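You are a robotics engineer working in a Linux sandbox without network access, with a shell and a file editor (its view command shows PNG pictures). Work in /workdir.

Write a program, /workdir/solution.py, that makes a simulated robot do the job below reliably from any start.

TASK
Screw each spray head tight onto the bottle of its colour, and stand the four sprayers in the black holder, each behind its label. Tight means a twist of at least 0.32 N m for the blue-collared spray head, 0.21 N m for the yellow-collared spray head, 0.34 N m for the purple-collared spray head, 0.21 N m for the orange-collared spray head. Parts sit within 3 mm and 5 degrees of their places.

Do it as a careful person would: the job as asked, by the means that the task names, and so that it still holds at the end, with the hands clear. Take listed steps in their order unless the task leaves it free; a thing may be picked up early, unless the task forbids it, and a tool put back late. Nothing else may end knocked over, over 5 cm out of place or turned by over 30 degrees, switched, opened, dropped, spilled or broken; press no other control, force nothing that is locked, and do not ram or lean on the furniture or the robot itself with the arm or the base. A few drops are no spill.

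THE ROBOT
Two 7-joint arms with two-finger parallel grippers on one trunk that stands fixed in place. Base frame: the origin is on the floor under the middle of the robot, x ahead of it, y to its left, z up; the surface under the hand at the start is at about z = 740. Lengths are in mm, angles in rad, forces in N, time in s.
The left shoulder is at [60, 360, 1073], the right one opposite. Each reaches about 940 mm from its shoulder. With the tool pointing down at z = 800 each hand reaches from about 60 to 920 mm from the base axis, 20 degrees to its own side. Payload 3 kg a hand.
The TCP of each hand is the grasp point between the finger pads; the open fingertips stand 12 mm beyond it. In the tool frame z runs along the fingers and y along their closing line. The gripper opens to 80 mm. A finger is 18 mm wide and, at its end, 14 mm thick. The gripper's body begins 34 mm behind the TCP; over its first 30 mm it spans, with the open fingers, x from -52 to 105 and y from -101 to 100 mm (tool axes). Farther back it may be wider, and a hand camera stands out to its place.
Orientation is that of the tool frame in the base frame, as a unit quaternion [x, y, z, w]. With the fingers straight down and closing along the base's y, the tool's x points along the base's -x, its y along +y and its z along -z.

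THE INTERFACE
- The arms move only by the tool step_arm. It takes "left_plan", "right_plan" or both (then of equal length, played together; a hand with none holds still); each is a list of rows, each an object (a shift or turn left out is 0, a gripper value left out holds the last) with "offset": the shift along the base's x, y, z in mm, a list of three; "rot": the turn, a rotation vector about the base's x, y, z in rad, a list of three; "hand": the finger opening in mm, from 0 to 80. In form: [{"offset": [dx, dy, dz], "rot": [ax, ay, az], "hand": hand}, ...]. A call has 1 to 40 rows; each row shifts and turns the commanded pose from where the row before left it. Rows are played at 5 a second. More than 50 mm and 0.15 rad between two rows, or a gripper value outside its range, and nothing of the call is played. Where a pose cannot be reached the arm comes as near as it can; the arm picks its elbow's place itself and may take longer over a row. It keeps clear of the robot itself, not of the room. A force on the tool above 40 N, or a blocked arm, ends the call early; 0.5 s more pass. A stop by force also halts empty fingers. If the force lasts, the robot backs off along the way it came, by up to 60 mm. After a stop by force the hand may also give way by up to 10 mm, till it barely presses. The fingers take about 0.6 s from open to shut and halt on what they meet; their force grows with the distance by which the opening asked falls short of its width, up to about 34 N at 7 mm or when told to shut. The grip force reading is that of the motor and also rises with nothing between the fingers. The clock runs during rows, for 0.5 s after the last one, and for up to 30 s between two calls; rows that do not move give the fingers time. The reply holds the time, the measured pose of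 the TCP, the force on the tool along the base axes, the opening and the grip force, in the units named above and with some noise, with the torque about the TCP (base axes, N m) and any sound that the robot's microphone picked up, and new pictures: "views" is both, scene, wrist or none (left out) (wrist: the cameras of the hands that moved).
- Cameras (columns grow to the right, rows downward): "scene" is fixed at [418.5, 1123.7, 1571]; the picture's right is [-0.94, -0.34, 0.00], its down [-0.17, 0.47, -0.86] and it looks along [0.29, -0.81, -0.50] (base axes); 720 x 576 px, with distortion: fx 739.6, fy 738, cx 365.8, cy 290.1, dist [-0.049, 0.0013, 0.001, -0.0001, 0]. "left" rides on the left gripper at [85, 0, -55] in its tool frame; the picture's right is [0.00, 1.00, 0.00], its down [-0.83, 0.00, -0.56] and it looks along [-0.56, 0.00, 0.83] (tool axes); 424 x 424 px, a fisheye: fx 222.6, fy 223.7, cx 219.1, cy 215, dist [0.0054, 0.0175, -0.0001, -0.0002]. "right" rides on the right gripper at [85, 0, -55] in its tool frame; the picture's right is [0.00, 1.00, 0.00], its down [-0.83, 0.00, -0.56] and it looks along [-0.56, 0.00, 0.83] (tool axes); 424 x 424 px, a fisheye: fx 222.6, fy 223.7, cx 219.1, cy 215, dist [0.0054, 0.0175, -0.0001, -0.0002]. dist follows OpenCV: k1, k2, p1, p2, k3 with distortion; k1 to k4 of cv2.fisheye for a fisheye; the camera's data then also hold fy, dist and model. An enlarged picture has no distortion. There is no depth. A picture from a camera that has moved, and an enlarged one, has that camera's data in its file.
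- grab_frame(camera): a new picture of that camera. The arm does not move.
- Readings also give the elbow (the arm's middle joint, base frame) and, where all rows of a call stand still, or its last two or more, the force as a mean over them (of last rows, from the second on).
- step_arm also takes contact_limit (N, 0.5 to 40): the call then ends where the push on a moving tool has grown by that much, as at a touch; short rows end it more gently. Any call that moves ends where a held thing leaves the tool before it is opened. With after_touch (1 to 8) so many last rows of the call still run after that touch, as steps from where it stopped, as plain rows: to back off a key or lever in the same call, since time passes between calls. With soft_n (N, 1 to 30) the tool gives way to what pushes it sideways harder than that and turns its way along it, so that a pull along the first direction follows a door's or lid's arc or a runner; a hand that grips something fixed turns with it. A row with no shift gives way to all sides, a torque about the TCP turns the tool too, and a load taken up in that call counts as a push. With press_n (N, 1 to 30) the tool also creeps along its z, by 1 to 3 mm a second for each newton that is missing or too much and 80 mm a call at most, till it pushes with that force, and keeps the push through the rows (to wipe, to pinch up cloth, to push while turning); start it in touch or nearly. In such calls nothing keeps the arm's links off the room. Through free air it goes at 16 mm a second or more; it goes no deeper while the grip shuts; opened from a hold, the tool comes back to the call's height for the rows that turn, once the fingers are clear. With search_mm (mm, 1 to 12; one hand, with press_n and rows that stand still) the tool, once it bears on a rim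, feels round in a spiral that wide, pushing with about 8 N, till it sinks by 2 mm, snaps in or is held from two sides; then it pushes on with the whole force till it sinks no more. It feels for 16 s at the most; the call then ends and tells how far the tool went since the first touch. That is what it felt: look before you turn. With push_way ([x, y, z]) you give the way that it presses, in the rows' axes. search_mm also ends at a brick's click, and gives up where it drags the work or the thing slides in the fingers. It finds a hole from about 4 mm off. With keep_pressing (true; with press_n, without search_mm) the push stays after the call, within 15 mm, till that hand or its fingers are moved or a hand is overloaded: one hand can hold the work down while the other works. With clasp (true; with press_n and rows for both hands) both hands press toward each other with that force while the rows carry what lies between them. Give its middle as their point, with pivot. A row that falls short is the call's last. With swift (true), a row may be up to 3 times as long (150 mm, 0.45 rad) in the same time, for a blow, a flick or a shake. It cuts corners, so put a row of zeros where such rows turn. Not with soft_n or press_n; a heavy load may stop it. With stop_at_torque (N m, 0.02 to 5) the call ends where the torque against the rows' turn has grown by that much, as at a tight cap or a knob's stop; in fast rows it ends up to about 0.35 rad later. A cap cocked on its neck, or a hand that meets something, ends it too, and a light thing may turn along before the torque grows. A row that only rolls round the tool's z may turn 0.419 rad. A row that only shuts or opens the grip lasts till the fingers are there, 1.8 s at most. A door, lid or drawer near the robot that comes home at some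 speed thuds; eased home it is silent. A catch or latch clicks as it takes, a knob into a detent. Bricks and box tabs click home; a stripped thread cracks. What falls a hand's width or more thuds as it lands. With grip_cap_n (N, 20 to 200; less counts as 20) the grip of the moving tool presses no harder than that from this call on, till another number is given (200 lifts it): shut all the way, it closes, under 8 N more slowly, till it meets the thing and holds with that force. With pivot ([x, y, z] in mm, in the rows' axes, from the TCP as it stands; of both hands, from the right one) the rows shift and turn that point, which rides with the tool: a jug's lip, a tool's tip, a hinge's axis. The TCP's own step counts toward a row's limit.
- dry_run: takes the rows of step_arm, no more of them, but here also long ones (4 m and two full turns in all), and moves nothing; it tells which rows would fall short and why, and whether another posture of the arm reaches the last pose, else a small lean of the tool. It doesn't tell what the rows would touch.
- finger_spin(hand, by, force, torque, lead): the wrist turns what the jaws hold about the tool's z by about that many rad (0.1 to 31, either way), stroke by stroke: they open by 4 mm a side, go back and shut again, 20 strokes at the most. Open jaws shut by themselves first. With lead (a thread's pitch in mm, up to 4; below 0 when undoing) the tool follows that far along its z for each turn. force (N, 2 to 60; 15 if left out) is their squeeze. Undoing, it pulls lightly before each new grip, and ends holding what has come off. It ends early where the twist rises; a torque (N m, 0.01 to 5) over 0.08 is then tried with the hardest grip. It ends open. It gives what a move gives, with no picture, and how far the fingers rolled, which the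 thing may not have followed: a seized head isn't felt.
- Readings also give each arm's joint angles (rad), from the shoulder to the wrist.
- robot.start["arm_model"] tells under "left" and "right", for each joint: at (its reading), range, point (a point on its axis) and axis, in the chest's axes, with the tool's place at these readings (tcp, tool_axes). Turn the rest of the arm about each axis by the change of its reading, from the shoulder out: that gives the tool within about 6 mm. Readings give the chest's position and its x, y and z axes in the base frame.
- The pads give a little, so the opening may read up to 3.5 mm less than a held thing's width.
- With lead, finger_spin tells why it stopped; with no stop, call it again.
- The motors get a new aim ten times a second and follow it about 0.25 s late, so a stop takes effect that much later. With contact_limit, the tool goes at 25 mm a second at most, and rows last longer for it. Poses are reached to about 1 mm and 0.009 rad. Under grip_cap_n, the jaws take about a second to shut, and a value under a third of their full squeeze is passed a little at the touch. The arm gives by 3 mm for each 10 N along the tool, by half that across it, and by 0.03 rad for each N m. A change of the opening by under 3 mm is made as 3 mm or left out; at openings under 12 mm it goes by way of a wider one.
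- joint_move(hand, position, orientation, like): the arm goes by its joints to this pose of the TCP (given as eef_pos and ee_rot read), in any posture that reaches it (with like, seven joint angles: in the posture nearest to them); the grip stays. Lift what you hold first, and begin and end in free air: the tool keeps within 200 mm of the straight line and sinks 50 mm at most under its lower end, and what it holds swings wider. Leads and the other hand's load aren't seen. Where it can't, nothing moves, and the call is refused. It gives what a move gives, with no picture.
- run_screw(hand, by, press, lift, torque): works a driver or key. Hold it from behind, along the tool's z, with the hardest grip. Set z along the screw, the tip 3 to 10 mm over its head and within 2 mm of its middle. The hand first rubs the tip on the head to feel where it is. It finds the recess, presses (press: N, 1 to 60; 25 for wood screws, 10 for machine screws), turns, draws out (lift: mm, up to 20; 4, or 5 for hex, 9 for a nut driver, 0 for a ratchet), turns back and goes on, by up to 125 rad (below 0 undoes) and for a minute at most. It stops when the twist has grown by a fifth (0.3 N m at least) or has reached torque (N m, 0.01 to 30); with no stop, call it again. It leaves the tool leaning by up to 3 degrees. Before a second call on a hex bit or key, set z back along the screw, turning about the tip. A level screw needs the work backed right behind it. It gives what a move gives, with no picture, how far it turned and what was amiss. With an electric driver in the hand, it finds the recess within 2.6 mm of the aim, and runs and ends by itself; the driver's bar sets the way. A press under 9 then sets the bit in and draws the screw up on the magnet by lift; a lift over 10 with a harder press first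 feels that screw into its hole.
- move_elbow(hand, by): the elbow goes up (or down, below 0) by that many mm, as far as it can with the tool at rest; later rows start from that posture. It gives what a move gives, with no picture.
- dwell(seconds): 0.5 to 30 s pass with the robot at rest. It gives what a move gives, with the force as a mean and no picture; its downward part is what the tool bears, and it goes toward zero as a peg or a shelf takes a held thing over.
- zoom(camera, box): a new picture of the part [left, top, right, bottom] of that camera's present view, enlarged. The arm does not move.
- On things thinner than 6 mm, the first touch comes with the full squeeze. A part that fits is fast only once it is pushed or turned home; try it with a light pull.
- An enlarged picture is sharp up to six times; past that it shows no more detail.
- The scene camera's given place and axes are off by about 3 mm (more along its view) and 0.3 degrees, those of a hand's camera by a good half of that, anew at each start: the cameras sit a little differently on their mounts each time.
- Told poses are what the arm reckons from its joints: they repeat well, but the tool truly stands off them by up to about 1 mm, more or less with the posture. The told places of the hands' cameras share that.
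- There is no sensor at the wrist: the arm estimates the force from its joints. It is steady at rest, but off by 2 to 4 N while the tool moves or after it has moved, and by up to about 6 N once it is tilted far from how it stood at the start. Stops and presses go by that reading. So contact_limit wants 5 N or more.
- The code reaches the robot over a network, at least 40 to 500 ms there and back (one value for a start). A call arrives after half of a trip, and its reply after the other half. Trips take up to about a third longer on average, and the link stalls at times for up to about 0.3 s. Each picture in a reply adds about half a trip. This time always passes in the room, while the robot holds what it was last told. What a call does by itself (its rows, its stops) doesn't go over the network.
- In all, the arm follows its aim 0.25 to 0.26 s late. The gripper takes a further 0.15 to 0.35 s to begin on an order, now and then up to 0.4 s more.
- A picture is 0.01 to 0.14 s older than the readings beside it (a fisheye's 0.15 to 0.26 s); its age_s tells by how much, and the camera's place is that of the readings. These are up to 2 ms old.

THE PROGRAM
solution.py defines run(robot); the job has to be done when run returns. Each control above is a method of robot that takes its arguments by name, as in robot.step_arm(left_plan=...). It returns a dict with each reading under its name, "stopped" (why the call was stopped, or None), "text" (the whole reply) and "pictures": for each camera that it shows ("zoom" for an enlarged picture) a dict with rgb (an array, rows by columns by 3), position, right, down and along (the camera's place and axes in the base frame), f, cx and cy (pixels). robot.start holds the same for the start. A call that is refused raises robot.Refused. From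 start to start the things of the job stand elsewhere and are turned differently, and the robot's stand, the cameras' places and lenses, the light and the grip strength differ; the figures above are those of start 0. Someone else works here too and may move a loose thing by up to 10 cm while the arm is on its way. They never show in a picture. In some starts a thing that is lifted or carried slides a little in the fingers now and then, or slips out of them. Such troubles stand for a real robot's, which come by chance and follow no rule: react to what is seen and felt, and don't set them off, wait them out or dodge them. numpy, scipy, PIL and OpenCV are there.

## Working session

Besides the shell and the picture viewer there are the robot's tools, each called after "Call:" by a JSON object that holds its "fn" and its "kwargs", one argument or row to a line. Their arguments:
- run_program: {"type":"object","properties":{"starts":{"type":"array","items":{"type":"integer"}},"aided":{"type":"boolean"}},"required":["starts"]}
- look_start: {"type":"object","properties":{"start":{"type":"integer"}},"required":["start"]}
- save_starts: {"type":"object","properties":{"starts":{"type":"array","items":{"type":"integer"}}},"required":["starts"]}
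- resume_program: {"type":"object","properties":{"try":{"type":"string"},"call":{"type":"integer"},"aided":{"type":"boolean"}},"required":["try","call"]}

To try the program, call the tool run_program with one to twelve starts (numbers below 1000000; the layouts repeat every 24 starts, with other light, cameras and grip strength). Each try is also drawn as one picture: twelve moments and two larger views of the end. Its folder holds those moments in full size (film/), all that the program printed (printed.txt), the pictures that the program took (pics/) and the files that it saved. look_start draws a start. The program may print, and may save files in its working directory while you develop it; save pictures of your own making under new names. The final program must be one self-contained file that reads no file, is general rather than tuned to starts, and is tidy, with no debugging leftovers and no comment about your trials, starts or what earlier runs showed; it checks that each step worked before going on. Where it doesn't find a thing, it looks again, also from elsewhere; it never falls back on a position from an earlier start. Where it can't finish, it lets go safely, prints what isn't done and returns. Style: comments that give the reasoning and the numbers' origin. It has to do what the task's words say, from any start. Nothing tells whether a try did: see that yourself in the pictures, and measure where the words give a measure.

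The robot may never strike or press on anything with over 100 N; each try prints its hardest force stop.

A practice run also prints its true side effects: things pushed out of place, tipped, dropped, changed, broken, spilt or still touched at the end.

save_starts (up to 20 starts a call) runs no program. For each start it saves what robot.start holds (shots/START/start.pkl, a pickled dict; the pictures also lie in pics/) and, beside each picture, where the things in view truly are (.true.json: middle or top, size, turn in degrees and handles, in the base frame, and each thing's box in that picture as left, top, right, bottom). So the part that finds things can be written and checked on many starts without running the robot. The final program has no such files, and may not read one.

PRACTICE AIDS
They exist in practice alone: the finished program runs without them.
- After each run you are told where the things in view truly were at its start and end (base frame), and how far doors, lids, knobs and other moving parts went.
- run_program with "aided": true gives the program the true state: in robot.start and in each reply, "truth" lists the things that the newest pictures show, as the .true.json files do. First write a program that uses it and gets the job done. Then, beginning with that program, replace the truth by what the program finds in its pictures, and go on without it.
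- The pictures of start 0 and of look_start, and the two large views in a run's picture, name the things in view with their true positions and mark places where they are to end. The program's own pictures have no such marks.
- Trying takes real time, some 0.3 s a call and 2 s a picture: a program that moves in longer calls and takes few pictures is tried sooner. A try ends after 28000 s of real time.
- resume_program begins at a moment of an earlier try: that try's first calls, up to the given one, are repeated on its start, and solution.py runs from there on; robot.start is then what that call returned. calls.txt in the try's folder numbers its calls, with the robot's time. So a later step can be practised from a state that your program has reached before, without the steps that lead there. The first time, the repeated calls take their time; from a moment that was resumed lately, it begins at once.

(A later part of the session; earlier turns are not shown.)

```bash
cd /workdir && cat src/00_doc.py src/40_planning.py
```

```text
"""Screw four spray heads onto their bottles and stand the sprayers in the holder.

For each colour: the bottle is set on a free spot in front of the holder; the head is taken from
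the rack (or picked up where it lies) and its tube is fed into the bottle; the right hand runs the
thread down; the left hand holds the bottle while the right one tightens; and the sprayer is stood
in the cup behind its label. Things are found by fitting the outlines of their shapes to the
pictures, and every step is checked by sight or by feel. After a mishap the robot looks over the
bench again and goes on from what it finds.
"""



# ---------------------------------------------------------------------------------------------
# Reaching and keeping clear
# ---------------------------------------------------------------------------------------------

FOREARM_RADIUS = 55.0  # mm, as it shows in the scene camera's pictures
AMPLE = 40.0  # gaps beyond this many mm are not worked out


class Kinematics:
    """One arm, from the robot's own model of it. Works on whole stacks of poses at once."""

    def __init__(self, start, hand):
        model = start["arm_model"][hand]
        chest, self.tool = np.eye(4), np.eye(4)
        chest[:3] = np.c_[np.transpose(start["chest axes"]), start["chest position"]]
        self.tool[:3] = np.c_[np.transpose(model["tool_axes"]), model["tcp"]]
        self.tool = chest @ self.tool
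        self.points = apply(chest, model["point"])
        self.axes = np.array(model["axis"]) @ chest[:3, :3].T
        self.at = np.array(model["at"])
        self.low, self.high = np.array(model["range"]).T
        self.low[3] = 0.55  # the elbow's offset makes the arm straight at 0.47 rad already
        self.bulge = -75 * OUTWARD[hand]  # the forearm curves round the inner side of the wrist's hinge

    def forward(self, joints):
        """The tool's poses, and a point on each joint's axis and its direction."""
        pose = np.tile(np.eye(4), (len(joints), 1, 1))
        points, axes = np.empty((2, len(joints), 7, 3))
        for i, (point, axis) in enumerate(zip(self.points, self.axes)):
            points[:, i], axes[:, i] = pose[:, :3, :3] @ point + place(pose), pose[:, :3, :3] @ axis
            swing = Rotation.from_rotvec(np.outer(joints[:, i] - self.at[i], axis)).as_matrix()
            pose[:, :3, :3] = pose[:, :3, :3] @ swing
            pose[:, :3, 3] = points[:, i] - pose[:, :3, :3] @ point
        return pose @ self.tool, points, axes

    def solve(self, poses):
        """Elbow-up joint angles, and their slack (rad) to the nearest limit; -1 if out of reach."""
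        poses = np.reshape(poses, (-1, 4, 4))
        joints = np.tile([0, 0.2, 0, 1.9, 0, 1.0, 0], (len(poses), 1))
        wrist = place(poses) - 200 * poses[:, :3, 2] - self.points[0]
        joints[:, 0] = np.arctan2(wrist[:, 1], wrist[:, 0])
        rest = Rotation.from_matrix((inverse(self.forward(joints)[0]) @ poses)[:, :3, :3]).as_quat()
        joints[:, 6] = 2 * np.arctan2(rest[:, 2], rest[:, 3])
        scale = np.array([1 / 300] * 3 + [1] * 3)  # 300 mm weigh as much as one radian
        for step in range(30):
            now, points, axes = self.forward(joints)
            error = difference(now, poses) * scale
            transposed = np.concatenate([np.cross(axes, place(now)[:, None] - points), axes], 2) * scale
            jacobian = np.swapaxes(transposed, 1, 2)
            # The spare joint is spent on staying away from the limits, with the elbow up.
            wish = 0.4 * (np.exp(3 * (self.low - joints)) - np.exp(3 * (joints - self.high)))
            wish[:, 2] -= 0.1 * joints[:, 2]
            wish[:, 6] = 0
            wish = wish[..., None] * (step < 24)
            change = (wish + transposed @ np.linalg.solve(jacobian @ transposed + 2e-3 * np.eye(6),
                                                          error[..., None] - jacobian @ wish))[..., 0]
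            joints += change / np.maximum(1, abs(change).max(1, keepdims=True) / 0.4)
            joints[:, :6] = np.clip(joints, self.low, self.high)[:, :6]
        middle = (self.low[6] + self.high[6]) / 2
        joints[:, 6] = middle + wrap(joints[:, 6] - middle)
        slack = np.minimum(joints - self.low, self.high - joints).min(1)
        return joints, np.where(length(error) < 0.01, slack, -1.0)

    def reaches(self, pose):
        return self.solve(pose)[1][0] > -1

    def forearm(self, joints):
        """The middles of balls of FOREARM_RADIUS that cover the forearm and the wrist's hinge."""
        _, points, axes = self.forward(np.atleast_2d(joints))
        elbow, wrist = points[:, 3], points[:, 4]
        return np.vstack([wrist + share * (elbow - wrist) + side * (1 - share) * self.bulge * axes[:, 5]
                          for share in np.linspace(0, 1, 8) for side in (0, 0.5, 1)])

    def links(self, joints):
        """Upper arm, forearm and wrist as parts in the base frame."""
        _, (points,), (axes,) = self.forward(np.atleast_2d(joints))
        points[5] += self.bulge * axes[5]
        profile = [(np.sin(latitude), np.cos(latitude)) for latitude in (-1.2, -0.4, 0.4, 1.2)]
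        ball = FOREARM_RADIUS * lathed(profile, sides=8).corners
        # The arm is a third thicker at the shoulder and the elbow than at the wrist.
        return [Part(np.vstack([points[i] + (1.35 if i < 4 else 1.1) * ball for i in ends]))
                for ends in ((1, 2, 3), (3, 4, 5), (4, 6))]


class Obstacles:
    """Things as they stand now, ready for measuring gaps."""

    def __init__(self, things):
        self.entries = []
        for thing in things:
            corners = apply(thing.pose, list(itertools.product(*zip(*thing.bounds()))))
            self.entries.append((corners.min(0), corners.max(0), inverse(thing.pose), thing.parts))

    def gap(self, points, radius=0.0):
        """The least gap between the things and balls round these points."""
        nearest = AMPLE + radius
        if not len(points):
            return AMPLE
        columns = np.ascontiguousarray(points.T)
        least, most = columns.min(1), columns.max(1)
        for low, high, back, parts in self.entries:
            reach = max(nearest, 0)
            if (least > high + reach).any() or (most < low - reach).any():
                continue
            local = back[:3, :3] @ within(columns, low - reach, high + reach) + back[:3, 3:]
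            for part in parts if local.size else ():
                near = within(local, part.low - max(nearest, 0), part.high + max(nearest, 0))
                if near.size:
                    nearest = min(nearest, part.distance(near.T).min())
        return nearest - radius


def within(columns, low, high):
    return columns[:, ((columns > low[:, None]) & (columns < high[:, None])).all(0)]


@lru_cache(maxsize=None)
def hand_skin(hand, opening):
    return Thing(hand, hand_parts(hand, opening)).skin(5)


class Leg:
    """The ways from one pose of a hand to another, turning one way round.

    roll is the last joint's angle at the start; clouds are the skins of the hand and of its load,
    if any, in the tool frame. A state is the place of the load (or else of the tool), how much of
    the turn is done, and a further turn for wriggling out of a corner. All are in mm: turns count
    by how far they swing a point LEVER mm out.
    """

    LEVER = 150.0

    def __init__(self, arm, roll, start, goal, long_way, clouds, obstacles):
        self.arm, self.roll, self.start, self.clouds, self.obstacles = arm, roll, start, clouds, obstacles
        self.pivot = clouds[1].mean(0) if clouds[1:] else np.zeros(3)
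        quaternion = Rotation.from_rotvec(difference(start, goal)[3:]).as_quat()
        self.yaw = wrap(2 * np.arctan2(quaternion[2], quaternion[3]))
        self.tilt = difference(start, turn(z=-self.yaw) @ goal)[3:]
        self.yaw -= long_way * np.copysign(2 * np.pi, self.yaw)
        self.swing = self.LEVER * (abs(self.yaw) + length(self.tilt)) + 1e-6
        self.ends = np.array([[*apply(start, self.pivot), 0, 0, 0, 0],
                              [*apply(goal, self.pivot), self.swing, 0, 0, 0]])
        self.end_gaps = np.array([self.gaps(end) for end in self.ends])
        self.forward = np.r_[goal[:3, 2], np.zeros(4)]
        self.forearm_gap = obstacles.gap(arm.forearm(arm.solve([start, goal])[0]), FOREARM_RADIUS)

    def pose(self, state):
        share = state[3] / self.swing
        extra, yaw, tilt = motion([[0, 0, 0, *state[4:] / self.LEVER], [0, 0, 0, 0, 0, share * self.yaw],
                                   [0, 0, 0, *share * self.tilt]])
        pose = extra @ yaw @ tilt @ self.start
        pose[:3, 3] = state[:3] - pose[:3, :3] @ self.pivot
        return pose

    def gaps(self, state):
        pose = self.pose(state)
        return np.array([self.obstacles.gap(apply(pose, cloud)) for cloud in self.clouds])

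    def advance(self, state, target, margin):
        """The farthest free state on the straight way from state to target."""
        step = 3.0
        while length(target - state) > 1e-6:
            ahead = state + min(1, step / length(target - state)) * (target - state)
            gaps = self.gaps(ahead)
            # The ends are as tight as they are; the full margin is asked for only away from them.
            away = np.maximum(length(self.ends - ahead) - 10, 0)[:, None]
            if (gaps < np.minimum(margin, (self.end_gaps - 1 + 0.15 * away).min(0))).any():
                return state
            state, step = ahead, max(3, 0.7 * gaps.min())
        return target

    def free(self, states, margin):
        return all(self.advance(a, b, margin) is b for a, b in zip(states, states[1:]))

    def overrun(self, joints):
        """How far the wrist, rolling on from where it is, is past its stops in each of these postures."""
        rolls = np.unwrap([self.roll, *joints[:, 6]])[1:]
        return np.maximum(self.arm.low[6] - rolls, rolls - self.arm.high[6]).clip(0)

    def postures(self, states):
        return self.arm.solve(sum(self.stretches(states), [self.start]))

    def turnable(self):
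        return self.overrun(self.postures(self.ends)[0])[-1] < 0.2

    def workable(self, states, margin):
        """Whether the arm can go through the states, with its forearm clear.

        The forearm gets a wider margin than the hand, as the robot picks the elbow's place itself.
        """
        joints, slack = self.postures(states)
        overrun = self.overrun(joints)
        return ((slack[1:] > -1).all() and overrun.max() < overrun[0] + 0.1
                and self.obstacles.gap(self.arm.forearm(joints[1:]), FOREARM_RADIUS)
                > min(3 * margin - 5, self.forearm_gap - 3))

    def over(self, first, rise, run_in=0):
        """From a state up, across at rise over the higher end, down, and fingers first to the goal."""
        last = self.ends[1] - run_in * self.forward
        raised = np.array([first, last])
        raised[:, 2] = raised[:, 2].max() + rise
        return [first, raised[0], raised[1], last, self.ends[1]]

    def detour(self, opening, finishes, spread, margin, rounds):
        """Go on from the opening states in random strides until one of finishes(state) is free.

        Returns all states of that way, or None.
        """
        paths, visits, cells = [opening], [0], set()
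        for _ in range(rounds):
            # Each cell is entered once, and the least tried goes next: that drives the search outward.
            index = np.argmin(visits + 3 * RANDOM.random(len(visits)))
            visits[index] += 1
            stride = spread * RANDOM.normal(size=7) * (RANDOM.random(7) < 0.6)
            path = paths[index] + [self.advance(paths[index][-1], paths[index][-1] + stride, margin)]
            cell = tuple(np.round(path[-1] / [10, 10, 10, 80, 40, 40, 50]))
            if cell in cells or path[-1] is path[-2] or not self.workable(path, margin):
                continue
            cells.add(cell)
            paths.append(path)
            visits.append(0)
            for finish in finishes(path[-1]):
                if self.free(finish, margin) and self.workable(path + finish, margin):
                    short = opening[:-1] + self.shortened(path[len(opening) - 1:], margin)
                    return (short if self.workable(short + finish, margin) else path) + finish
        return None

    def shortened(self, states, margin):
        if len(states) < 3:
            return states
        jump = next(i for i in range(len(states) - 1, 0, -1)
                    if i == 1 or self.free([states[0], states[i]], margin))
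        return states[:1] + self.shortened(states[jump:], margin)

    def stretches(self, states):
        """For each straight stretch, poses along it that are near enough to be joined by lines."""
        return [[self.pose(state) for state in np.linspace(a, b, int(length(b - a) / 40) + 2)[1:]]
                for a, b in zip(states, states[1:]) if length(b - a) > 0.01]

    def ways(self, keep_low):
        """Free ways, each as its stretches and its margin in mm, the roomiest first."""
        start, goal = self.ends
        # A bottle that is let slip from low down stays on its foot.
        for rise in (0, 35) if keep_low else ():
            states = _, first, last, _, _ = self.over(start, rise)
            if self.free([start, first], 4) and self.free([last, goal], 4):
                if not (self.free([first, last], 10) and self.workable(states, 10)):
                    states = self.detour([start, first], lambda state, last=last: [[state, last]],
                                         [70, 70, 0, 50, 0, 0, 0], 10, 100)
                if states:
                    yield self.stretches(states + [goal]), 10
        for margin in (25, 12, 4):
            for states in (self.over(start, 0), [start, goal], *self.high_ways(start),
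                           *[self.over(start, 0, run_in) for run_in in (40, 80, 120)]):
                if self.free(states, margin) and self.workable(states, margin):
                    yield self.stretches(states), margin

    def high_ways(self, first):
        return [self.over(first, rise) for rise in (50, 120, 220)]

    def wriggle(self, margin):
        """A way out of a corner, if one is found; for when no plain way is free."""
        start = self.ends[0]
        if self.free(self.high_ways(start)[0][2:], margin):  # or else it is the goal that is hemmed in
            states = self.detour([start], self.high_ways, [25, 25, 20, 25, 15, 15, 50], margin, 600)
            if states:
                yield self.stretches(states), margin
```

```bash
cd /workdir && sed -n 1,400p src/60_job.py
```

```text
# ---------------------------------------------------------------------------------------------
# Picking up and setting down
# ---------------------------------------------------------------------------------------------

STANDOFF = 60.0  # mm back from a grasp: clear of the thing, and with all of it in the picture
HOVER = 12.0  # mm over the table at which things are carried
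OVER_CUPS = 42.0  # mm over the cups' floor; the holder rises 30 above it
DRAW = 140.0  # mm by which a head is raised: the tube is 117 long, and a ring 10 deep
LEAST_ROOM = 2.5  # mm; things are located to about 1, and the arm misses by as much

Plan = namedtuple("Plan", "hand grasp goal")


def room_for(hand, pose, opening, obstacles):
    """The least gap of an open hand on its way in to a pose."""
    room = AMPLE
    for back in (0, 15, 35, STANDOFF):
        room = min(room, obstacles.gap(apply(pose @ shift(z=-back), hand_skin(hand, opening))))
        if room < 0:
            break
    return room


def cramping(room, enough):
    """How much it counts against a plan that it leaves less than enough room."""
    return 0.25 * np.log(max(enough / room, 1)) if room > LEAST_ROOM else np.inf


class Handler:
    """Chooses holds, and takes, carries and sets down single things."""

    def __init__(self, cell):
        self.cell, self.hands = cell, cell.hands
        self.origins = {}  # for each hand, the pose from which it took its load

    def options(self, hand, thing, starts, grasps, goals, rise, obstacles):
        """The plans that are within a hand's reach, each with its merit and its posture at the goal."""
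        arm, itself = self.hands.arms[hand], Obstacles([Thing(thing.name, thing.parts, np.eye(4))])
        rooms = [(grasp, min(room_for(hand, pose @ grasp.pose, grasp.opening, obstacles) for pose in starts))
                 for grasp in grasps if (starts[0] @ grasp.pose)[2, 2] < 0.2]  # none from below
        rooms = [(grasp, room) for grasp, room in rooms
                 if room > LEAST_ROOM and room_for(hand, grasp.pose, grasp.opening, itself) > 0.5]
        goals = list(goals) if rooms else []
        if not goals:
            return
        poses = np.array([*starts, *goals])[:, None] @ np.array([grasp.pose for grasp, _ in rooms])
        joints, slack = arm.solve([poses, poses @ shift(z=-STANDOFF), shift(z=rise) @ poses])
        joints = joints.reshape(3, *poses.shape[:2], 7)[0]
        slack = slack.reshape(3, *poses.shape[:2]).min(0)
        slack, at_goal = np.minimum(slack[:len(starts)].min(0), slack[len(starts):]), joints[len(starts):]
        for g, (grasp, room) in enumerate(rooms):
            arm_room = obstacles.gap(arm.forearm(joints[0, g]), FOREARM_RADIUS)
            for k in np.flatnonzero((slack[:, g] > 0.12) & (arm_room > LEAST_ROOM)):
                # Slack counts up to 0.6 rad and the hand's room up to 15 mm; much twisting counts against.
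                merit = (min(slack[k, g], 0.6) - cramping(room, 15) - cramping(arm_room, 30)
                         - grasp.penalty - 0.02 * abs(at_goal[k, g] - joints[0, g]).sum())
                yield merit, Plan(hand, grasp, goals[k]), at_goal[k, g]

    def choose(self, thing, grasps, goals, hands=HANDS, rise=OVER_CUPS, start=None):
        """The easiest plan for taking a thing to one of the goals and this far above it, or None."""
        starts = [thing.pose, *self.cell.righting(thing)] if start is None else [start]
        obstacles = self.cell.obstacles(thing)
        options = [option for hand, goals in zip(hands, itertools.tee(goals))
                   for option in self.options(hand, thing, starts, grasps, goals, rise, obstacles)]
        best, best_merit = None, -np.inf
        # The room at the goal takes long to work out, and can only lower a merit.
        for merit, plan, joints in sorted(options, key=lambda option: -option[0]):
            if merit <= best_merit:
                break
            hand, grasp, goal = plan
            there, *above = (room_for(hand, shift(z=z) @ goal @ grasp.pose, grasp.opening, obstacles)
                             for z in (0, 70, 140))
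            around = min(*above, obstacles.gap(self.hands.arms[hand].forearm(joints), FOREARM_RADIUS))
            merit -= cramping(there, 10) + cramping(around, 30)
            if merit > best_merit:
                best, best_merit = plan, merit
        return best

    def measure(self, hand, things, ball=None, cameras=None):
        """Look closely at things, and put their poses right as this hand reckons them."""
        middle, radius = ball or things[0].ball()
        before = [thing.pose for thing in things]
        views = []
        # If the usual cameras do not do, the others join in.
        cameras = cameras or HANDS
        for group in (cameras, [camera for camera in (*HANDS, "scene") if camera not in cameras]):
            views += self.cell.close_ups(group, middle, radius + 15)
            for view in views:
                # Each arm stands up to 1 mm off its told pose; the working one is the reference.
                view.doubt = {hand: 0.3, OTHER[hand]: 2.0}.get(view.camera, view.doubt)
            if self.cell.match(things, views, 15) > MATCHED:
                if self.hands.load(hand) in things:
                    self.hands.attach(hand, self.hands.load(hand))
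                return
            for thing, pose in zip(things, before):
                thing.pose = pose
        raise Trouble(f"the {' or the '.join(thing.name for thing in things)} is not where it was")

    def approach(self, hand, thing, grasp):
        """Go to a thing, look whether it is still there, and bring the fingers up to it."""
        hands = self.hands
        if abs(hands.opening(hand) - grasp.opening) > 2:
            hands.grip(hand, grasp.opening)
        planned = thing.pose @ grasp.pose
        self.cell.travel(hand, planned @ shift(z=-STANDOFF))
        self.measure(hand, [thing], cameras=[hand, "scene"] if isinstance(thing, Head) else [hand])
        # The way in was found clear only for the place where the thing was thought to be.
        shifted = apart(planned, thing.pose @ grasp.pose) > 10
        if shifted and not self.choose(thing, [grasp], [thing.pose], [hand]):
            raise Trouble(f"the {hand} hand has no room where the {thing.name} is now")
        hands.move(hand, thing.pose @ grasp.pose @ shift(z=-35))
        hands.move(hand, thing.pose @ grasp.pose, step=5, within=0.7, contact_limit=TOUCH)

    def close_in(self, hand, thing, grasp):
        self.approach(hand, thing, grasp)
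        self.hands.grip(hand, 0)
        # The pads give, so that the opening reads up to 3.5 mm short, and a bottle's side slopes.
        if not max(1, 0.85 * grasp.width - 3.5) < self.hands.opening(hand) < 1.05 * grasp.width + 2.5:
            raise Trouble(f"the {hand} hand missed the {thing.name}")

    def take(self, hand, thing, grasp):
        self.close_in(hand, thing, grasp)
        self.hands.attach(hand, thing)
        self.origins[hand] = thing.pose

    def lift(self, hand, height):
        self.hands.move(hand, shift(z=height) @ self.hands.pose(hand), step=12, within=2)

    def lift_out(self, hand):
        """Raise what was just taken; a lying head is left to travel, which can wriggle it out."""
        hands, thing = self.hands, self.hands.load(hand)
        for pose in self.cell.righting(thing):
            hands.move(hand, hands.holding_at(hand, pose), step=8, within=2, contact_limit=2 * TOUCH)
            self.origins[hand] = pose
        if not isinstance(thing, Head):
            self.lift(hand, HOVER if on_its_foot(thing) else 60)
        elif upright(thing):
            self.lift(hand, DRAW)
        else:
            self.measure(hand, [thing], cameras=[hand])

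    def release(self, hand, opening):
        """Open the jaws and draw the hand back, as far as the rack, the holder and its reach allow."""
        hands = self.hands
        tool, fixtures = hands.pose(hand), self.cell.obstacles(*self.cell.loose)
        for _ in range(int(STANDOFF / 10)):
            back = tool @ shift(z=-10)
            if fixtures.gap(apply(back, hand_skin(hand, opening))) > 0 and hands.arms[hand].reaches(back):
                tool = back
        hands.loads.pop(hand, None)
        hands.grip(hand, opening)
        hands.follow(hand, [[tool]], 20)

    def let_go(self, hand):
        """Free a hand. Its load is left on what is just under it, or else where it came from."""
        hands, thing = self.hands, self.hands.load(hand)
        if thing and clearance(thing) > 20 and length(place(thing.pose - self.origins[hand])) > 20:
            rise = DRAW if place(self.origins[hand])[2] > TABLE + 100 else HOVER
            self.cell.travel(hand, hands.holding_at(hand, shift(z=rise) @ self.origins[hand]))
        if thing and clearance(thing) > 1.5:
            hands.lower(hand, clearance(thing) + 2)
        self.release(hand, min(80, round(hands.opening(hand)) + 10))

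    def set_down(self, hand, goal, opening):
        """Carry a hand's load to a pose on the table and leave it there."""
        hands, thing = self.hands, self.hands.load(hand)
        self.cell.travel(hand, hands.holding_at(hand, shift(z=HOVER) @ goal))
        self.measure(hand, [thing], cameras=[hand])
        hands.move(hand, hands.holding_at(hand, shift(z=5) @ goal), step=5)
        hands.lower(hand, 12)
        self.release(hand, opening)
        self.measure(hand, [thing], cameras=[hand])

    def transfer(self, thing, hand, grasp, goal):
        """Carry a thing to a goal on the table, or, with a grasp of no width, push it that way."""
        self.cell.stand_by(OTHER[hand], place(thing.pose), place(goal))
        if not grasp.width:
            self.approach(hand, thing, grasp)
            self.hands.follow(hand, [[goal @ grasp.pose]], 5, contact_limit=TOUCH)
            self.release(hand, 0)
            raise Trouble(f"the {thing.name} may have turned as it was pushed")
        self.take(hand, thing, grasp)
        self.lift_out(hand)
        self.set_down(hand, goal, grasp.opening)


# ---------------------------------------------------------------------------------------------
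# The job
# ---------------------------------------------------------------------------------------------

# Places for the two cameras and what they aim at, in the holder's frame. The first pair covers
# the bench; the others look in behind whatever hides something from it.
LOOKOUTS = [{"left": ((-240, 250, 430), (-30, 160, 0)), "right": ((-240, -220, 430), (-50, -250, 60))},
            {"left": ((-130, 330, 400), (-100, 80, 0)), "right": ((-150, -420, 420), (-80, -200, 0))},
            {"left": ((-380, 120, 380), (-80, 40, 0)), "right": ((-380, -330, 380), (-80, -200, 0))}]
PRESS = 20.0  # N; pressed down so hard, a bottle stands still against the thread's friction
IN_CUP = 10.0  # mm from a cup's middle; a bottle has up to 6 of play there
CENTRED = (1.8, 2.0, 2.3, 2.6)  # mm, for one setting after another; the task allows 3
MOST_FAILURES = 24  # six for each colour
MOST_VAIN_LOOKS = 5  # rounds in which no colour can even be begun


class Job:
    """The steps for one colour, and the order in which the colours are taken."""

    def __init__(self, robot):
        self.cell = Cell(robot)
        self.hands, self.handler = self.cell.hands, Handler(self.cell)
        self.bottles = {colour: Bottle(colour) for colour in COLOURS}
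        self.heads = {colour: Head(colour) for colour in COLOURS}
        self.sprayers = {}
        self.cell.loose += [*self.bottles.values(), *self.heads.values()]
        self.uncalibrated = set(HANDS)

    # Looking over the bench

    def find_holder(self):
        cell = self.cell
        for x, y in ((None, None), (480, -60), (420, -250), (560, 60)):
            for hand, side in (("left", 270), ("right", -270)) if x else ():
                cell.travel(hand, shift(x, y + side, TABLE + 390) @ DOWN)
            cell.balance()
            cell.find_holder(cell.overview())
            if cell.labels:
                return
        raise Trouble("the holder and its labels are not to be seen")

    def look_out(self, lookout):
        """Take both cameras up to their places; the lower one first, unless the other is in its way."""
        cell = self.cell
        lower, upper = sorted(HANDS, key=lambda hand: place(self.hands.pose(hand))[2])
        with suppress(NoWay):
            cell.watch(lower, *apply(cell.holder.pose, lookout[lower]))
        for hand in (upper, lower):
            cell.watch(hand, *apply(cell.holder.pose, lookout[hand]))
            if hand in self.uncalibrated and self.hands.opening(hand) > 79.5 and cell.calibrate(hand):
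                self.uncalibrated.remove(hand)

    def survey(self, things, first=0):
        """Confirm where things are, and search for those that are not there, from this lookout on."""
        cell = self.cell
        if not cell.labels:
            self.find_holder()
        missing = [thing for thing in things if not self.hands.hand_on(thing)]
        for lookout in LOOKOUTS[first:] + LOOKOUTS[:first]:
            self.look_out(lookout)
            views = cell.overview()
            if not self.sprayers:
                cell.match([cell.holder], views)
            for thing in missing:
                if thing.pose is not None and not cell.confirm(thing, views):
                    thing.pose = None
            # What is found in one round may explain why another thing shows only in part.
            missing, count = [thing for thing in missing if thing.pose is None], np.inf
            while len(missing) < count:
                missing, count = [thing for thing in missing if not cell.find(thing, views)], len(missing)
                if cell.rack.pose is None:
                    cell.find_rack()
            if not missing:
                break

    # A place to work

    def waist_grasp(self, thing, spot, least=LEAST_ROOM):
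        """How the left hand can hold a bottle on this spot with least mm to spare, or None.

        The grasp is given in base axes, from the bottle's foot.
        """
        foot = shift(*spot[:2], TABLE)
        if self.hands.arms["right"].solve([foot @ shift(z=z) @ DOWN for z in (180, 340)])[1].min() < 0.2:
            return None
        moving = thing, *map(self.hands.load, HANDS)
        axis = apply(foot, [(0, 0, z) for z in (30, 90, 150)])
        if Obstacles(self.cell.known(*moving)).gap(axis, 70) < least:  # the nozzle sweeps a circle of 65 mm
            return None
        # The hand comes from the left, behind the nozzle, and 22 degrees down, which keeps the camera
        # below it off the table. It needs a long run in to get under the right hand.
        averted = turn(z=-90 * DEG)
        pose = foot @ averted
        grasps = [Grasp(shift(z=WAIST) @ turn(z=side * DEG) @ tilted(68) @ shift(z=-1), 59, 80,
                        abs(side + 5) / 300) for side in range(-30, 11, 10)]
        obstacles = self.cell.obstacles(*moving)
        grasps = [grasp for grasp in grasps
                  if all(room_for("left", pose @ grasp.pose @ shift(z=-back), 80, obstacles) > least
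                         for back in (0, 80))]
        plan = self.handler.choose(thing, grasps, [pose], ["left"], start=pose)
        return plan and plan.grasp._replace(pose=averted @ plan.grasp.pose)

    def crowding(self, point):
        """By how many mm a point is within the room that an arm needs round a lying head."""
        return sum(max(0, 400 - length(place(head.pose) - point)) for head in self.lying_heads())

    def lying_heads(self):
        return [thing for thing in self.cell.known()
                if isinstance(thing, Head) and not upright(thing) and not self.cell.righting(thing)]

    def free_spots(self):
        """Spots on the bench in front of the holder, those between the two arms first."""
        spots = itertools.product((-175, -205, -235), range(-210, 211, 30))
        return [apply(self.cell.holder.pose, (x, y, 0))
                for x, y in sorted(spots, key=lambda spot: 2 * abs(spot[0] + 175) + abs(spot[1] + 90))]

    def plan_standing(self, thing, spot):
        """How to stand a bottle on a spot, or None."""
        goals = [shift(*spot[:2], TABLE) @ turn(z=angle * DEG) for angle in range(0, 360, 30)]
        return self.handler.choose(thing, thing.grasps(), goals)

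    def standings(self, thing):
        """A few ways to stand a bottle where both hands can work on it; () is to leave it be."""
        for least in (15, 7):  # it wanders by a few mm while its head is run down
            if on_its_foot(thing) and self.waist_grasp(thing, place(thing.pose), least):
                yield ()
            spots = (spot for spot in sorted(self.free_spots(), key=self.crowding)
                     if self.waist_grasp(thing, spot, least))
            yield from filter(None, (self.plan_standing(thing, spot) for spot in itertools.islice(spots, 2)))

    def stand_for_work(self, thing):
        plan = next(self.standings(thing), None)
        if plan is None:
            raise Trouble(f"the {thing.name} cannot be brought to a place for work")
        if plan:
            self.handler.transfer(thing, *plan)

    # Putting a head on

    def plan_freeing(self, head):
        """How to lay a head that lies in a corner out in the open, or None."""
        rest = min(Head.rests[1:], key=lambda pose: abs(pose[2, 1] - head.pose[2, 1]))
        others, skin = Obstacles(self.cell.known(head)), head.skin()
        # Those spots come first over which the palm, 204 mm wide, can turn all the way round.
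        spots = sorted(self.free_spots(), key=lambda spot: others.gap(spot[None] + (0, 0, 90), 105) < 5)
        goals = (shift(*spot[:2]) @ turn(z=angle * DEG) @ rest
                 for spot in spots for angle in range(0, 360, 45))
        goals = (goal for goal in goals if others.gap(apply(goal, skin)) > 25
                 and self.handler.choose(head, head.grasps(), [goal], start=goal))
        # It may also be let go of with its tube level, and rock into its rest from there.
        level = turn(x=-np.sign(rest[2, 1]) * 10 * DEG)
        goals = (pose for goal in itertools.islice(goals, 12) for pose in (goal, goal @ level))
        return self.handler.choose(head, head.makeshift_grasps(), goals)

    def plan_fetching(self, head, bottle):
        """How to take a head to a seat on the bottle, or None; best with the hand that will screw."""
        seats = bottle.seats()
        return (self.handler.choose(head, head.grasps(), seats, ["right"], rise=DRAW)
                or self.handler.choose(head, head.grasps(), seats, ["left"], rise=DRAW))

    def fetch(self, head, bottle):
        """Get a head into a hand in such a way that it can be put on the bottle."""
        plan = self.plan_fetching(head, bottle)
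        freeing = None if plan else self.plan_freeing(head)
        if freeing:
            self.handler.transfer(head, *freeing)
            plan = self.plan_fetching(head, bottle)
        if not plan:
            raise Trouble(f"the {head.name} cannot be got hold of")
        hand, grasp, _ = plan
        self.cell.stand_by(OTHER[hand], place(head.pose), place(bottle.pose))
        self.handler.take(hand, head, grasp)
        self.handler.lift_out(hand)

    def clear_corner(self, cup):
        """Fetch out any cornered head that a sprayer in this cup would wall in."""
        for head in self.lying_heads():
            # 185 mm are half a hand's width, a nozzle's reach and some play.
            if (length(place(head.pose) - place(cup)) < 185
                    and not self.handler.choose(head, head.grasps(), [head.pose])):
                plan = self.plan_freeing(head)
                if plan:
                    self.handler.transfer(head, *plan)

    def best_seat(self, hand, bottle):
        """The seat on the bottle to which a hand can most easily bring the head that it holds."""
        arm, obstacles = self.hands.arms[hand], self.cell.obstacles(self.hands.load(hand))
        seats = bottle.seats()
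        tools = np.array([self.hands.holding_at(hand, seat) for seat in seats])
        joints, slack = arm.solve([tools, shift(z=DRAW) @ tools, tools @ shift(z=-STANDOFF)])
        room = [min(room_for(hand, tool, 42, obstacles), obstacles.gap(arm.forearm(posture), FOREARM_RADIUS))
                for tool, posture in zip(tools, joints)]
        # Some room is a must and more is welcome. With the jaws closing along y, this hand's camera
        # looks square to the other hand's.
        merit = (np.minimum(slack.reshape(3, -1).min(0), 0.4) + np.minimum(room, 3) / 4
                 + np.minimum(room, 12) / 50 + 0.25 * abs(tools[:, 1, 1]))
        return seats[merit.argmax()]

    def feed(self, hand, head, bottle):
        """Feed the tube of the head in a hand into the bottle, and drop its collar over the neck."""
        hands, handler, cell = self.hands, self.handler, self.cell
        facing = turn(z=heading(self.best_seat(hand, bottle)))

        def over_mouth(height, x=0.0, y=0.0):
            return hands.holding_at(hand, shift(*bottle.mouth()) @ facing @ shift(x, y, height))

        bend, _, tip = -np.array(TUBE[-1])
        cell.stand_by(OTHER[hand], place(bottle.pose))
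        cell.travel(hand, over_mouth(tip + 25, bend))
        handler.measure(hand, [head, bottle], (apply(bottle.pose, (0, 0, 200)), 140))
        hands.move(hand, over_mouth(tip + 8, bend), within=1)
        hands.move(hand, over_mouth(tip - 25, bend), step=5, contact_limit=TOUCH)
```

```bash
cd /workdir && sed -n 400,760p src/60_job.py
```

```text
        hands.move(hand, over_mouth(tip - 25, bend), step=5, contact_limit=TOUCH)
        hands.move(hand, over_mouth(8), step=5, contact_limit=TOUCH)
        # The collar has under 1 mm of play, about what the arm misses by, and sliding it on the rim
        # would drag the light bottle along. So it hops, on a spiral round where the neck is seen.
        for hop in range(16):
            handler.measure(hand, [head, bottle], (apply(bottle.pose, (0, 0, 140)), 65))
            # Turning by the golden angle, 2.4 rad, spreads the hops evenly.
            x, y = 0.4 * max(hop - 1, 0) ** 0.5 * np.array([np.cos(2.4 * hop), np.sin(2.4 * hop)])
            hands.move(hand, over_mouth(2.5, x, y), step=5, within=0.35)
            hands.lower(hand, 15)
            if head.sits_on(bottle):
                return
        raise Trouble(f"the {head.name} does not go onto the neck")

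    def mount(self, colour):
        """Put a head on its bottle; from then on the two are one thing."""
        hands, cell, head, bottle = self.hands, self.cell, self.heads[colour], self.bottles[colour]
        if not hands.hand_on(head) and not head.sits_on(bottle):
            self.fetch(head, bottle)
        hand = hands.hand_on(head)
        if hand:
            self.feed(hand, head, bottle)
        pose = shift(*place(bottle.pose)) @ turn(z=heading(head.pose))
        sprayer = self.sprayers[colour] = Sprayer(colour, pose)
        cell.loose = [sprayer] + [thing for thing in cell.loose if thing not in (head, bottle)]
        if hand == "right" and hands.pose(hand)[2, 2] < -0.995:  # pointing down, it can go on to screw
            hands.attach(hand, sprayer)
        elif hand:
            self.handler.release(hand, 42)

    # Screwing

    def roll_left(self):
        """How far the right wrist can still turn clockwise, with 0.2 rad to spare."""
        return self.hands.arms["right"].high[6] - self.hands.joints("right")[6] - 0.2

    def regrip(self, sprayer):
        """Take hold of the head the way round that leaves the wrist the longest stroke."""
        if self.hands.load("right"):
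            self.handler.release("right", 40)
        grasps = shroud_grasps(sprayer.collar)
        joints, slack = self.hands.arms["right"].solve([sprayer.pose @ grasp.pose for grasp in grasps])
        self.handler.take("right", sprayer, grasps[np.where(slack > 0.15, joints[:, 6], 9).argmin()])

    def turning_rows(self, sprayer, angle):
        """Rows that turn the right hand clockwise about the bottle's axis."""
        axis, tool = apply(sprayer.pose, (0, 0, sprayer.collar)), self.hands.pose("right")
        angles = np.linspace(0, angle, int(angle / ROW_TURN) + 2)[1:]
        return self.hands.rows("right", [turn_about(axis, -part) @ tool for part in angles])

    def run_down(self, sprayer, angle):
        """Turn the head by this much, pressing the bottle onto the table to keep it still."""
        turned = 0.0
        while angle - turned > 0.02:
            if not self.hands.load("right") or self.roll_left() < min(1.0, angle - turned):
                self.regrip(sprayer)
            stroke = min(self.roll_left(), angle - turned)
            standing = sprayer.pose @ turn(z=-stroke)
            # The still rows let the push build up before the turn begins.
            stopped = self.hands.play("right", [{}] * 4 + self.turning_rows(sprayer, stroke), press_n=PRESS)
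            if stopped:
                raise Trouble(stopped)
            turned += stroke
            sprayer.seat(min(SEATED, sprayer.height - sprayer.collar
                             + (SEATED - SLIPPED_ON) * stroke / (2 * np.pi)))
            sprayer.pose = standing
            self.handler.release("right", 40)

    def twist(self):
        """The twist between the hands in N m, but for an offset; each arm's estimate is rough."""
        state = self.hands.state
        return (state["right_ft_torque"][2] - state["left_ft_torque"][2]) / 2

    def tighten(self, sprayer, limit):
        """With both hands holding, turn in small steps until the twist is ample; False if never."""
        hands = self.hands
        slack_twist, width, ample = self.twist(), hands.opening("right"), 0
        for _ in range(int(limit / (3 * DEG))):
            prised = hands.opening("right") > width + 0.5
            stopped = hands.play("right", self.turning_rows(sprayer, 3 * DEG) + [{}, {}])
            if stopped:
                raise Trouble(stopped)
            # The readings wander by 0.15 N m, so a second sign is awaited: the flat head prises the
            # jaws open once the twist exceeds their squeeze times the pads' width, about 0.55 N m.
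            twist = self.twist() - slack_twist
            ample = ample + 1 if twist > TIGHT[sprayer.colour] + 0.15 else 0
            if ample >= 2 and (prised or twist > 1) or ample >= 10:
                return True
        return False

    def screw(self, sprayer):
        """Run the head down and tighten it.

        The trigger would strike a hand that held the bottle all the way round, so the left hand
        holds on only while the nozzle points away from it, give or take 60 degrees.
        """
        cell, handler = self.cell, self.handler
        # The thread is about one turn long; once it is home, the bottle just turns along.
        least = 400 * DEG if sprayer.height - sprayer.collar < SEATED else 0.0
        for _ in range(4):
            waist = self.waist_grasp(sprayer, place(sprayer.pose))
            if not waist:
                raise Trouble(f"the left hand has no room at the {sprayer.name}")
            away = np.arctan2(waist.pose[1, 2], waist.pose[0, 2])
            cell.stand_by("left", place(sprayer.pose))
            self.run_down(sprayer, least + (heading(sprayer.pose) - least - away - 60 * DEG) % (2 * np.pi))
            self.regrip(sprayer)
            waist = waist._replace(pose=turn(z=-heading(sprayer.pose)) @ waist.pose)
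            handler.close_in("left", sprayer, waist)
            sprayer.tight = self.tighten(sprayer, min(120 * DEG, self.roll_left()))
            handler.release("right", 40)
            handler.release("left", 80)
            if sprayer.tight:
                return
            least = 0.0
        raise Trouble(f"the head of the {sprayer.name} does not come tight")

    # Into the holder

    def off_centre(self, sprayer):
        """How far a sprayer's foot is from the middle of its cup's floor; inf if it leans."""
        if sprayer.pose is None or lean(sprayer.pose) > 3 * DEG:
            return np.inf
        return length(place(sprayer.pose) - place(self.cell.cup(sprayer.colour)))

    def measure_at_holder(self, hand, sprayer):
        self.handler.measure(hand, [sprayer, self.cell.holder], (apply(sprayer.pose, (0, 0, 70)), 115))

    def still_centred(self, sprayer):
        """A last close look, in case a sprayer has been nudged since it was set down."""
        self.measure_at_holder("left", sprayer)
        return self.off_centre(sprayer) < CENTRED[2]

    def plan_shelving(self, sprayer):
        """How to take a sprayer to its cup, or None; best with the nozzle pointing from the label."""
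        cup = self.cell.cup(sprayer.colour)
        neighbours = Obstacles(self.cell.known(sprayer, self.cell.holder))
        if self.off_centre(sprayer) < IN_CUP:
            choices = [[heading(sprayer.pose) - heading(cup)]]
        else:
            choices = [np.arange(-limit, limit + 1, 15) * DEG for limit in (0, 30, 180)]
        for angles in choices:
            goals = [cup @ turn(z=angle) for angle in angles]
            goals = [goal for goal in goals if neighbours.gap(apply(goal, sprayer.skin())) > 3]
            plan = self.handler.choose(sprayer, sprayer.grasps(), goals)
            if plan:
                return plan
        return None

    def shelve(self, sprayer):
        """Stand a sprayer in its cup, or set it anew if it is in there already."""
        hands, handler, cell = self.hands, self.handler, self.cell
        plan = self.plan_shelving(sprayer)
        if not plan:
            self.stand_for_work(sprayer)
            plan = self.plan_shelving(sprayer)
        if not plan:
            raise Trouble(f"no hand can take the {sprayer.name} to its cup")
        hand, grasp, goal = plan
        facing = inverse(cell.cup(sprayer.colour)) @ goal

        def over_floor(height, x=0.0):
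            return cell.cup(sprayer.colour) @ shift(x, 0, height) @ facing

        cell.stand_by(OTHER[hand], place(sprayer.pose), place(goal))
        handler.take(hand, sprayer, grasp)
        if self.off_centre(sprayer) >= IN_CUP:
            handler.lift_out(hand)
            # It stays low, where a fall would not topple it, until it is just before its label.
            before = over_floor(HOVER - CUP_FLOOR, LABEL_X - 58)  # its radius is 41 mm
            if upright(sprayer) and Obstacles(cell.known(sprayer)).gap(apply(before, sprayer.skin())) > 12:
                cell.travel(hand, hands.holding_at(hand, before))
                self.measure_at_holder(hand, sprayer)
            cell.travel(hand, hands.holding_at(hand, over_floor(OVER_CUPS)))
            self.measure_at_holder(hand, sprayer)
            hands.move(hand, hands.holding_at(hand, over_floor(OVER_CUPS - 10)), step=10, within=1)
        hands.move(hand, hands.holding_at(hand, over_floor(4)), step=5, contact_limit=TOUCH)
        self.measure_at_holder(hand, sprayer)
        # The arm misses by up to 1 mm and 0.009 rad, over 2 mm at the foot, but its readings show that.
        allowance = np.zeros(2)
        for _ in range(5):
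            hands.move(hand, hands.holding_at(hand, shift(*-allowance) @ over_floor(3)), step=5, within=0.5)
            hands.lower(hand, 10)
            miss = place(sprayer.pose - over_floor(0))[:2]
            if length(miss) < 0.8:
                break
            allowance += miss / 2
        handler.release(hand, grasp.opening)
        self.measure_at_holder(hand, sprayer)

    # The whole

    def make(self, colour):
        """Take one colour on from wherever it has got to."""
        if colour not in self.sprayers:
            self.mount(colour)
        elif not self.sprayers[colour].tight:
            self.stand_for_work(self.sprayers[colour])
        if not self.sprayers[colour].tight:
            self.screw(self.sprayers[colour])
        self.clear_corner(self.cell.cup(colour))
        for allowed in CENTRED:
            self.shelve(self.sprayers[colour])
            if self.off_centre(self.sprayers[colour]) < allowed:
                return
        raise Trouble(f"the {colour} sprayer does not stand in the middle of its cup")

    def things_of(self, colour):
        if colour in self.sprayers:
            return [self.sprayers[colour]]
        return [self.bottles[colour], self.heads[colour]]

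    def in_order(self, undone, failures):
        """Work in hand goes first, then lying heads, cups that wall nothing in, and near bottles."""
        def rank(colour):
            head, cup = self.heads[colour], self.cell.cup(colour)
            others = [place(inverse(cup) @ thing.pose) for thing in self.cell.known(self.bottles[colour])
                      if isinstance(thing, Bottle)]
            return (not self.hands.hand_on(head), failures[colour] // 3,
                    colour not in self.sprayers, head not in self.lying_heads(),
                    self.crowding(place(cup)) > 215 or any(x > 60 and abs(y) < 70 for x, y, _ in others),
                    length(place(self.things_of(colour)[0].pose) - self.free_spots()[0]))

        return sorted((colour for colour in undone
                       if all(thing.pose is not None for thing in self.things_of(colour))), key=rank)

    def cup_is_free(self, colour):
        others = Obstacles(self.cell.known(self.cell.holder, *self.things_of(colour)))
        return others.gap(apply(self.cell.cup(colour), self.bottles[colour].skin())) > 0

    def fetchable(self, head, bottle):
        """Whether a head can be taken to the bottle, if need be by way of an open spot."""
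        if self.plan_fetching(head, bottle):
            return True
        freeing = self.plan_freeing(head)
        if not freeing:
            return False
        with supposing({head: freeing.goal}):
            return bool(self.plan_fetching(head, bottle))

    def plan_beginning(self, colour):
        """The transfers after which a bottle stands ready and its head can be got at, or None."""
        head, bottle = self.heads[colour], self.bottles[colour]
        held = self.hands.hand_on(head)
        if not held and not self.cup_is_free(colour):
            return None
        if colour in self.sprayers or head.threads(bottle.mouth()):
            return []
        with supposing({bottle: None}):  # this saves trying one place for the bottle after another
            if head in self.lying_heads() and not self.handler.choose(
                    head, head.grasps() + head.makeshift_grasps(), [head.pose]):
                return None
        for plan in self.standings(bottle):
            with supposing({bottle: plan.goal} if plan else {}):
                if held or self.fetchable(head, bottle):
                    return [(bottle, plan)] if plan else []
        return None

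    def plan_pushing(self, colour):
        """For a head that no grip fits, a push with shut fingers towards the open bench, or None."""
        head = self.heads[colour]
        if head not in self.lying_heads():
            return None
        others, top = Obstacles(self.cell.known(head)), head.skin()[head.skin()[:, 2] > 0]
        middle = apply(head.pose, (8, 0, 28))  # between the points that it rests on
        x, y, _ = self.free_spots()[0] - middle
        for angle, back in itertools.product(sorted(range(-100, 101, 20), key=abs), (35, 50, 65, 80)):
            way = shift(*middle) @ turn(z=np.arctan2(y, x) + angle * DEG)
            # The fingertips stay over the rack's foot; the head can slide along its edge.
            start = inverse(head.pose) @ way @ shift(-back, 0, 9)
            *passed, goal = (shift(*distance * way[:2, 0]) @ head.pose for distance in (20, 40, 55))
            if all(others.gap(apply(shift(z=RACK_FOOT[2] + 1) @ pose, top)) > 0 for pose in passed):
                pushes = [push._replace(pose=start @ push.pose)
                          for push in round_grasps(0, 0, 0, (0, 20, 40, 55))]
                plan = self.handler.choose(head, pushes, [goal])
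                if plan:
                    return [(head, plan)]
        return None

    def plan_making_way(self, planner, colour, things):
        """The transfers that a planner finds for a colour once these other bottles are set aside."""
        with supposing(dict.fromkeys(things)):
            transfers = planner(colour)
        if transfers is None or not things:
            return transfers
        thing, others = things[0], self.cell.obstacles()
        spots = apply(self.cell.holder.pose,
                      [(x, y, 0) for x in range(-240, 130, 40) for y in range(280, -200, -40)])
        # Far from the place of work, with a finger's room round the bottle and a nozzle's round its top.
        spots = [spot for spot in sorted(spots, key=lambda spot: -length(spot - self.free_spots()[0]))
                 if others.gap(spot + lathed([(20, 60), (180, 65)]).skin(8)) > 0]
        for plan in filter(None, (self.plan_standing(thing, spot) for spot in spots[:18:3])):
            with supposing({thing: plan.goal}):
                transfers = self.plan_making_way(planner, colour, things[1:])
            if transfers is not None:
                return [(thing, plan), *transfers]
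        return None

    def plan_next(self, colours):
        """The colour on which work can begin with the least set aside, and the transfers for that."""
        planners = self.plan_beginning, self.plan_pushing
        for planner, count, colour in itertools.product(planners, range(len(COLOURS)), colours):
            others = [thing for thing in self.cell.known(*self.things_of(colour))[::-1]
                      if isinstance(thing, (Bottle, Sprayer))]
            for things in itertools.combinations(others, count):
                transfers = self.plan_making_way(planner, colour, things)
                if transfers is not None:
                    return colour, transfers
        raise Trouble("none of the remaining things is found and within reach")

    def back_off(self, for_good=False):
        """After a mishap: free the hands without dropping anything. An upright head is kept for later."""
        for hand in HANDS[::-1]:
            load = self.hands.load(hand)
            if isinstance(load, Head) and upright(load):
                # With the collar 285 mm up, the tube's tip is over the bottles' mouths.
                self.handler.lift(hand, max(0, TABLE + 285 - place(load.pose)[2]))
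                if not for_good:
                    continue
            if load or place(self.hands.pose(hand))[2] < TABLE + 220:  # a sprayer is under 200 mm tall
                self.handler.let_go(hand)

    def run(self):
        """Look, do the next colour, and so on, until all stand in their cups or trying again is no use."""
        undone, failures, doubtful = list(COLOURS), Counter(), []
        # The last two come from a picture to which nothing can be fitted.
        setbacks = Trouble, self.cell.robot.Refused, np.linalg.LinAlgError, cv2.error
        while failures.total() < MOST_FAILURES and failures[None] < MOST_VAIN_LOOKS:
            colour = None
            try:
                self.back_off()
                self.survey(self.cell.loose)
                if doubtful:  # the same view may mislead in the same way each time
                    self.survey(doubtful, 1 + failures.total() % 2)
                undone = [colour for colour in COLOURS
                          if colour in undone or self.off_centre(self.sprayers[colour]) > IN_CUP]
                if not undone:
                    undone = [colour for colour in COLOURS if not self.still_centred(self.sprayers[colour])]
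                    failures.update(undone)
                if not undone:
                    return
                colour, transfers = self.plan_next(self.in_order(undone, failures))
                for thing, plan in transfers:
                    self.handler.transfer(thing, *plan)
                self.make(colour)
                undone.remove(colour)
                doubtful = []
            except setbacks as trouble:
                print(f"Looking again: {trouble}")
                failures[colour] += 1
                doubtful = [thing for other in undone for thing in self.things_of(other)
                            if colour is None or other == colour and failures[colour] > 1]
        with suppress(*setbacks):
            self.back_off(for_good=True)
            self.look_out(LOOKOUTS[0])
        for colour in undone:
            print(f"Not done: the {colour} sprayer")


def run(robot):
    Job(robot).run()
```

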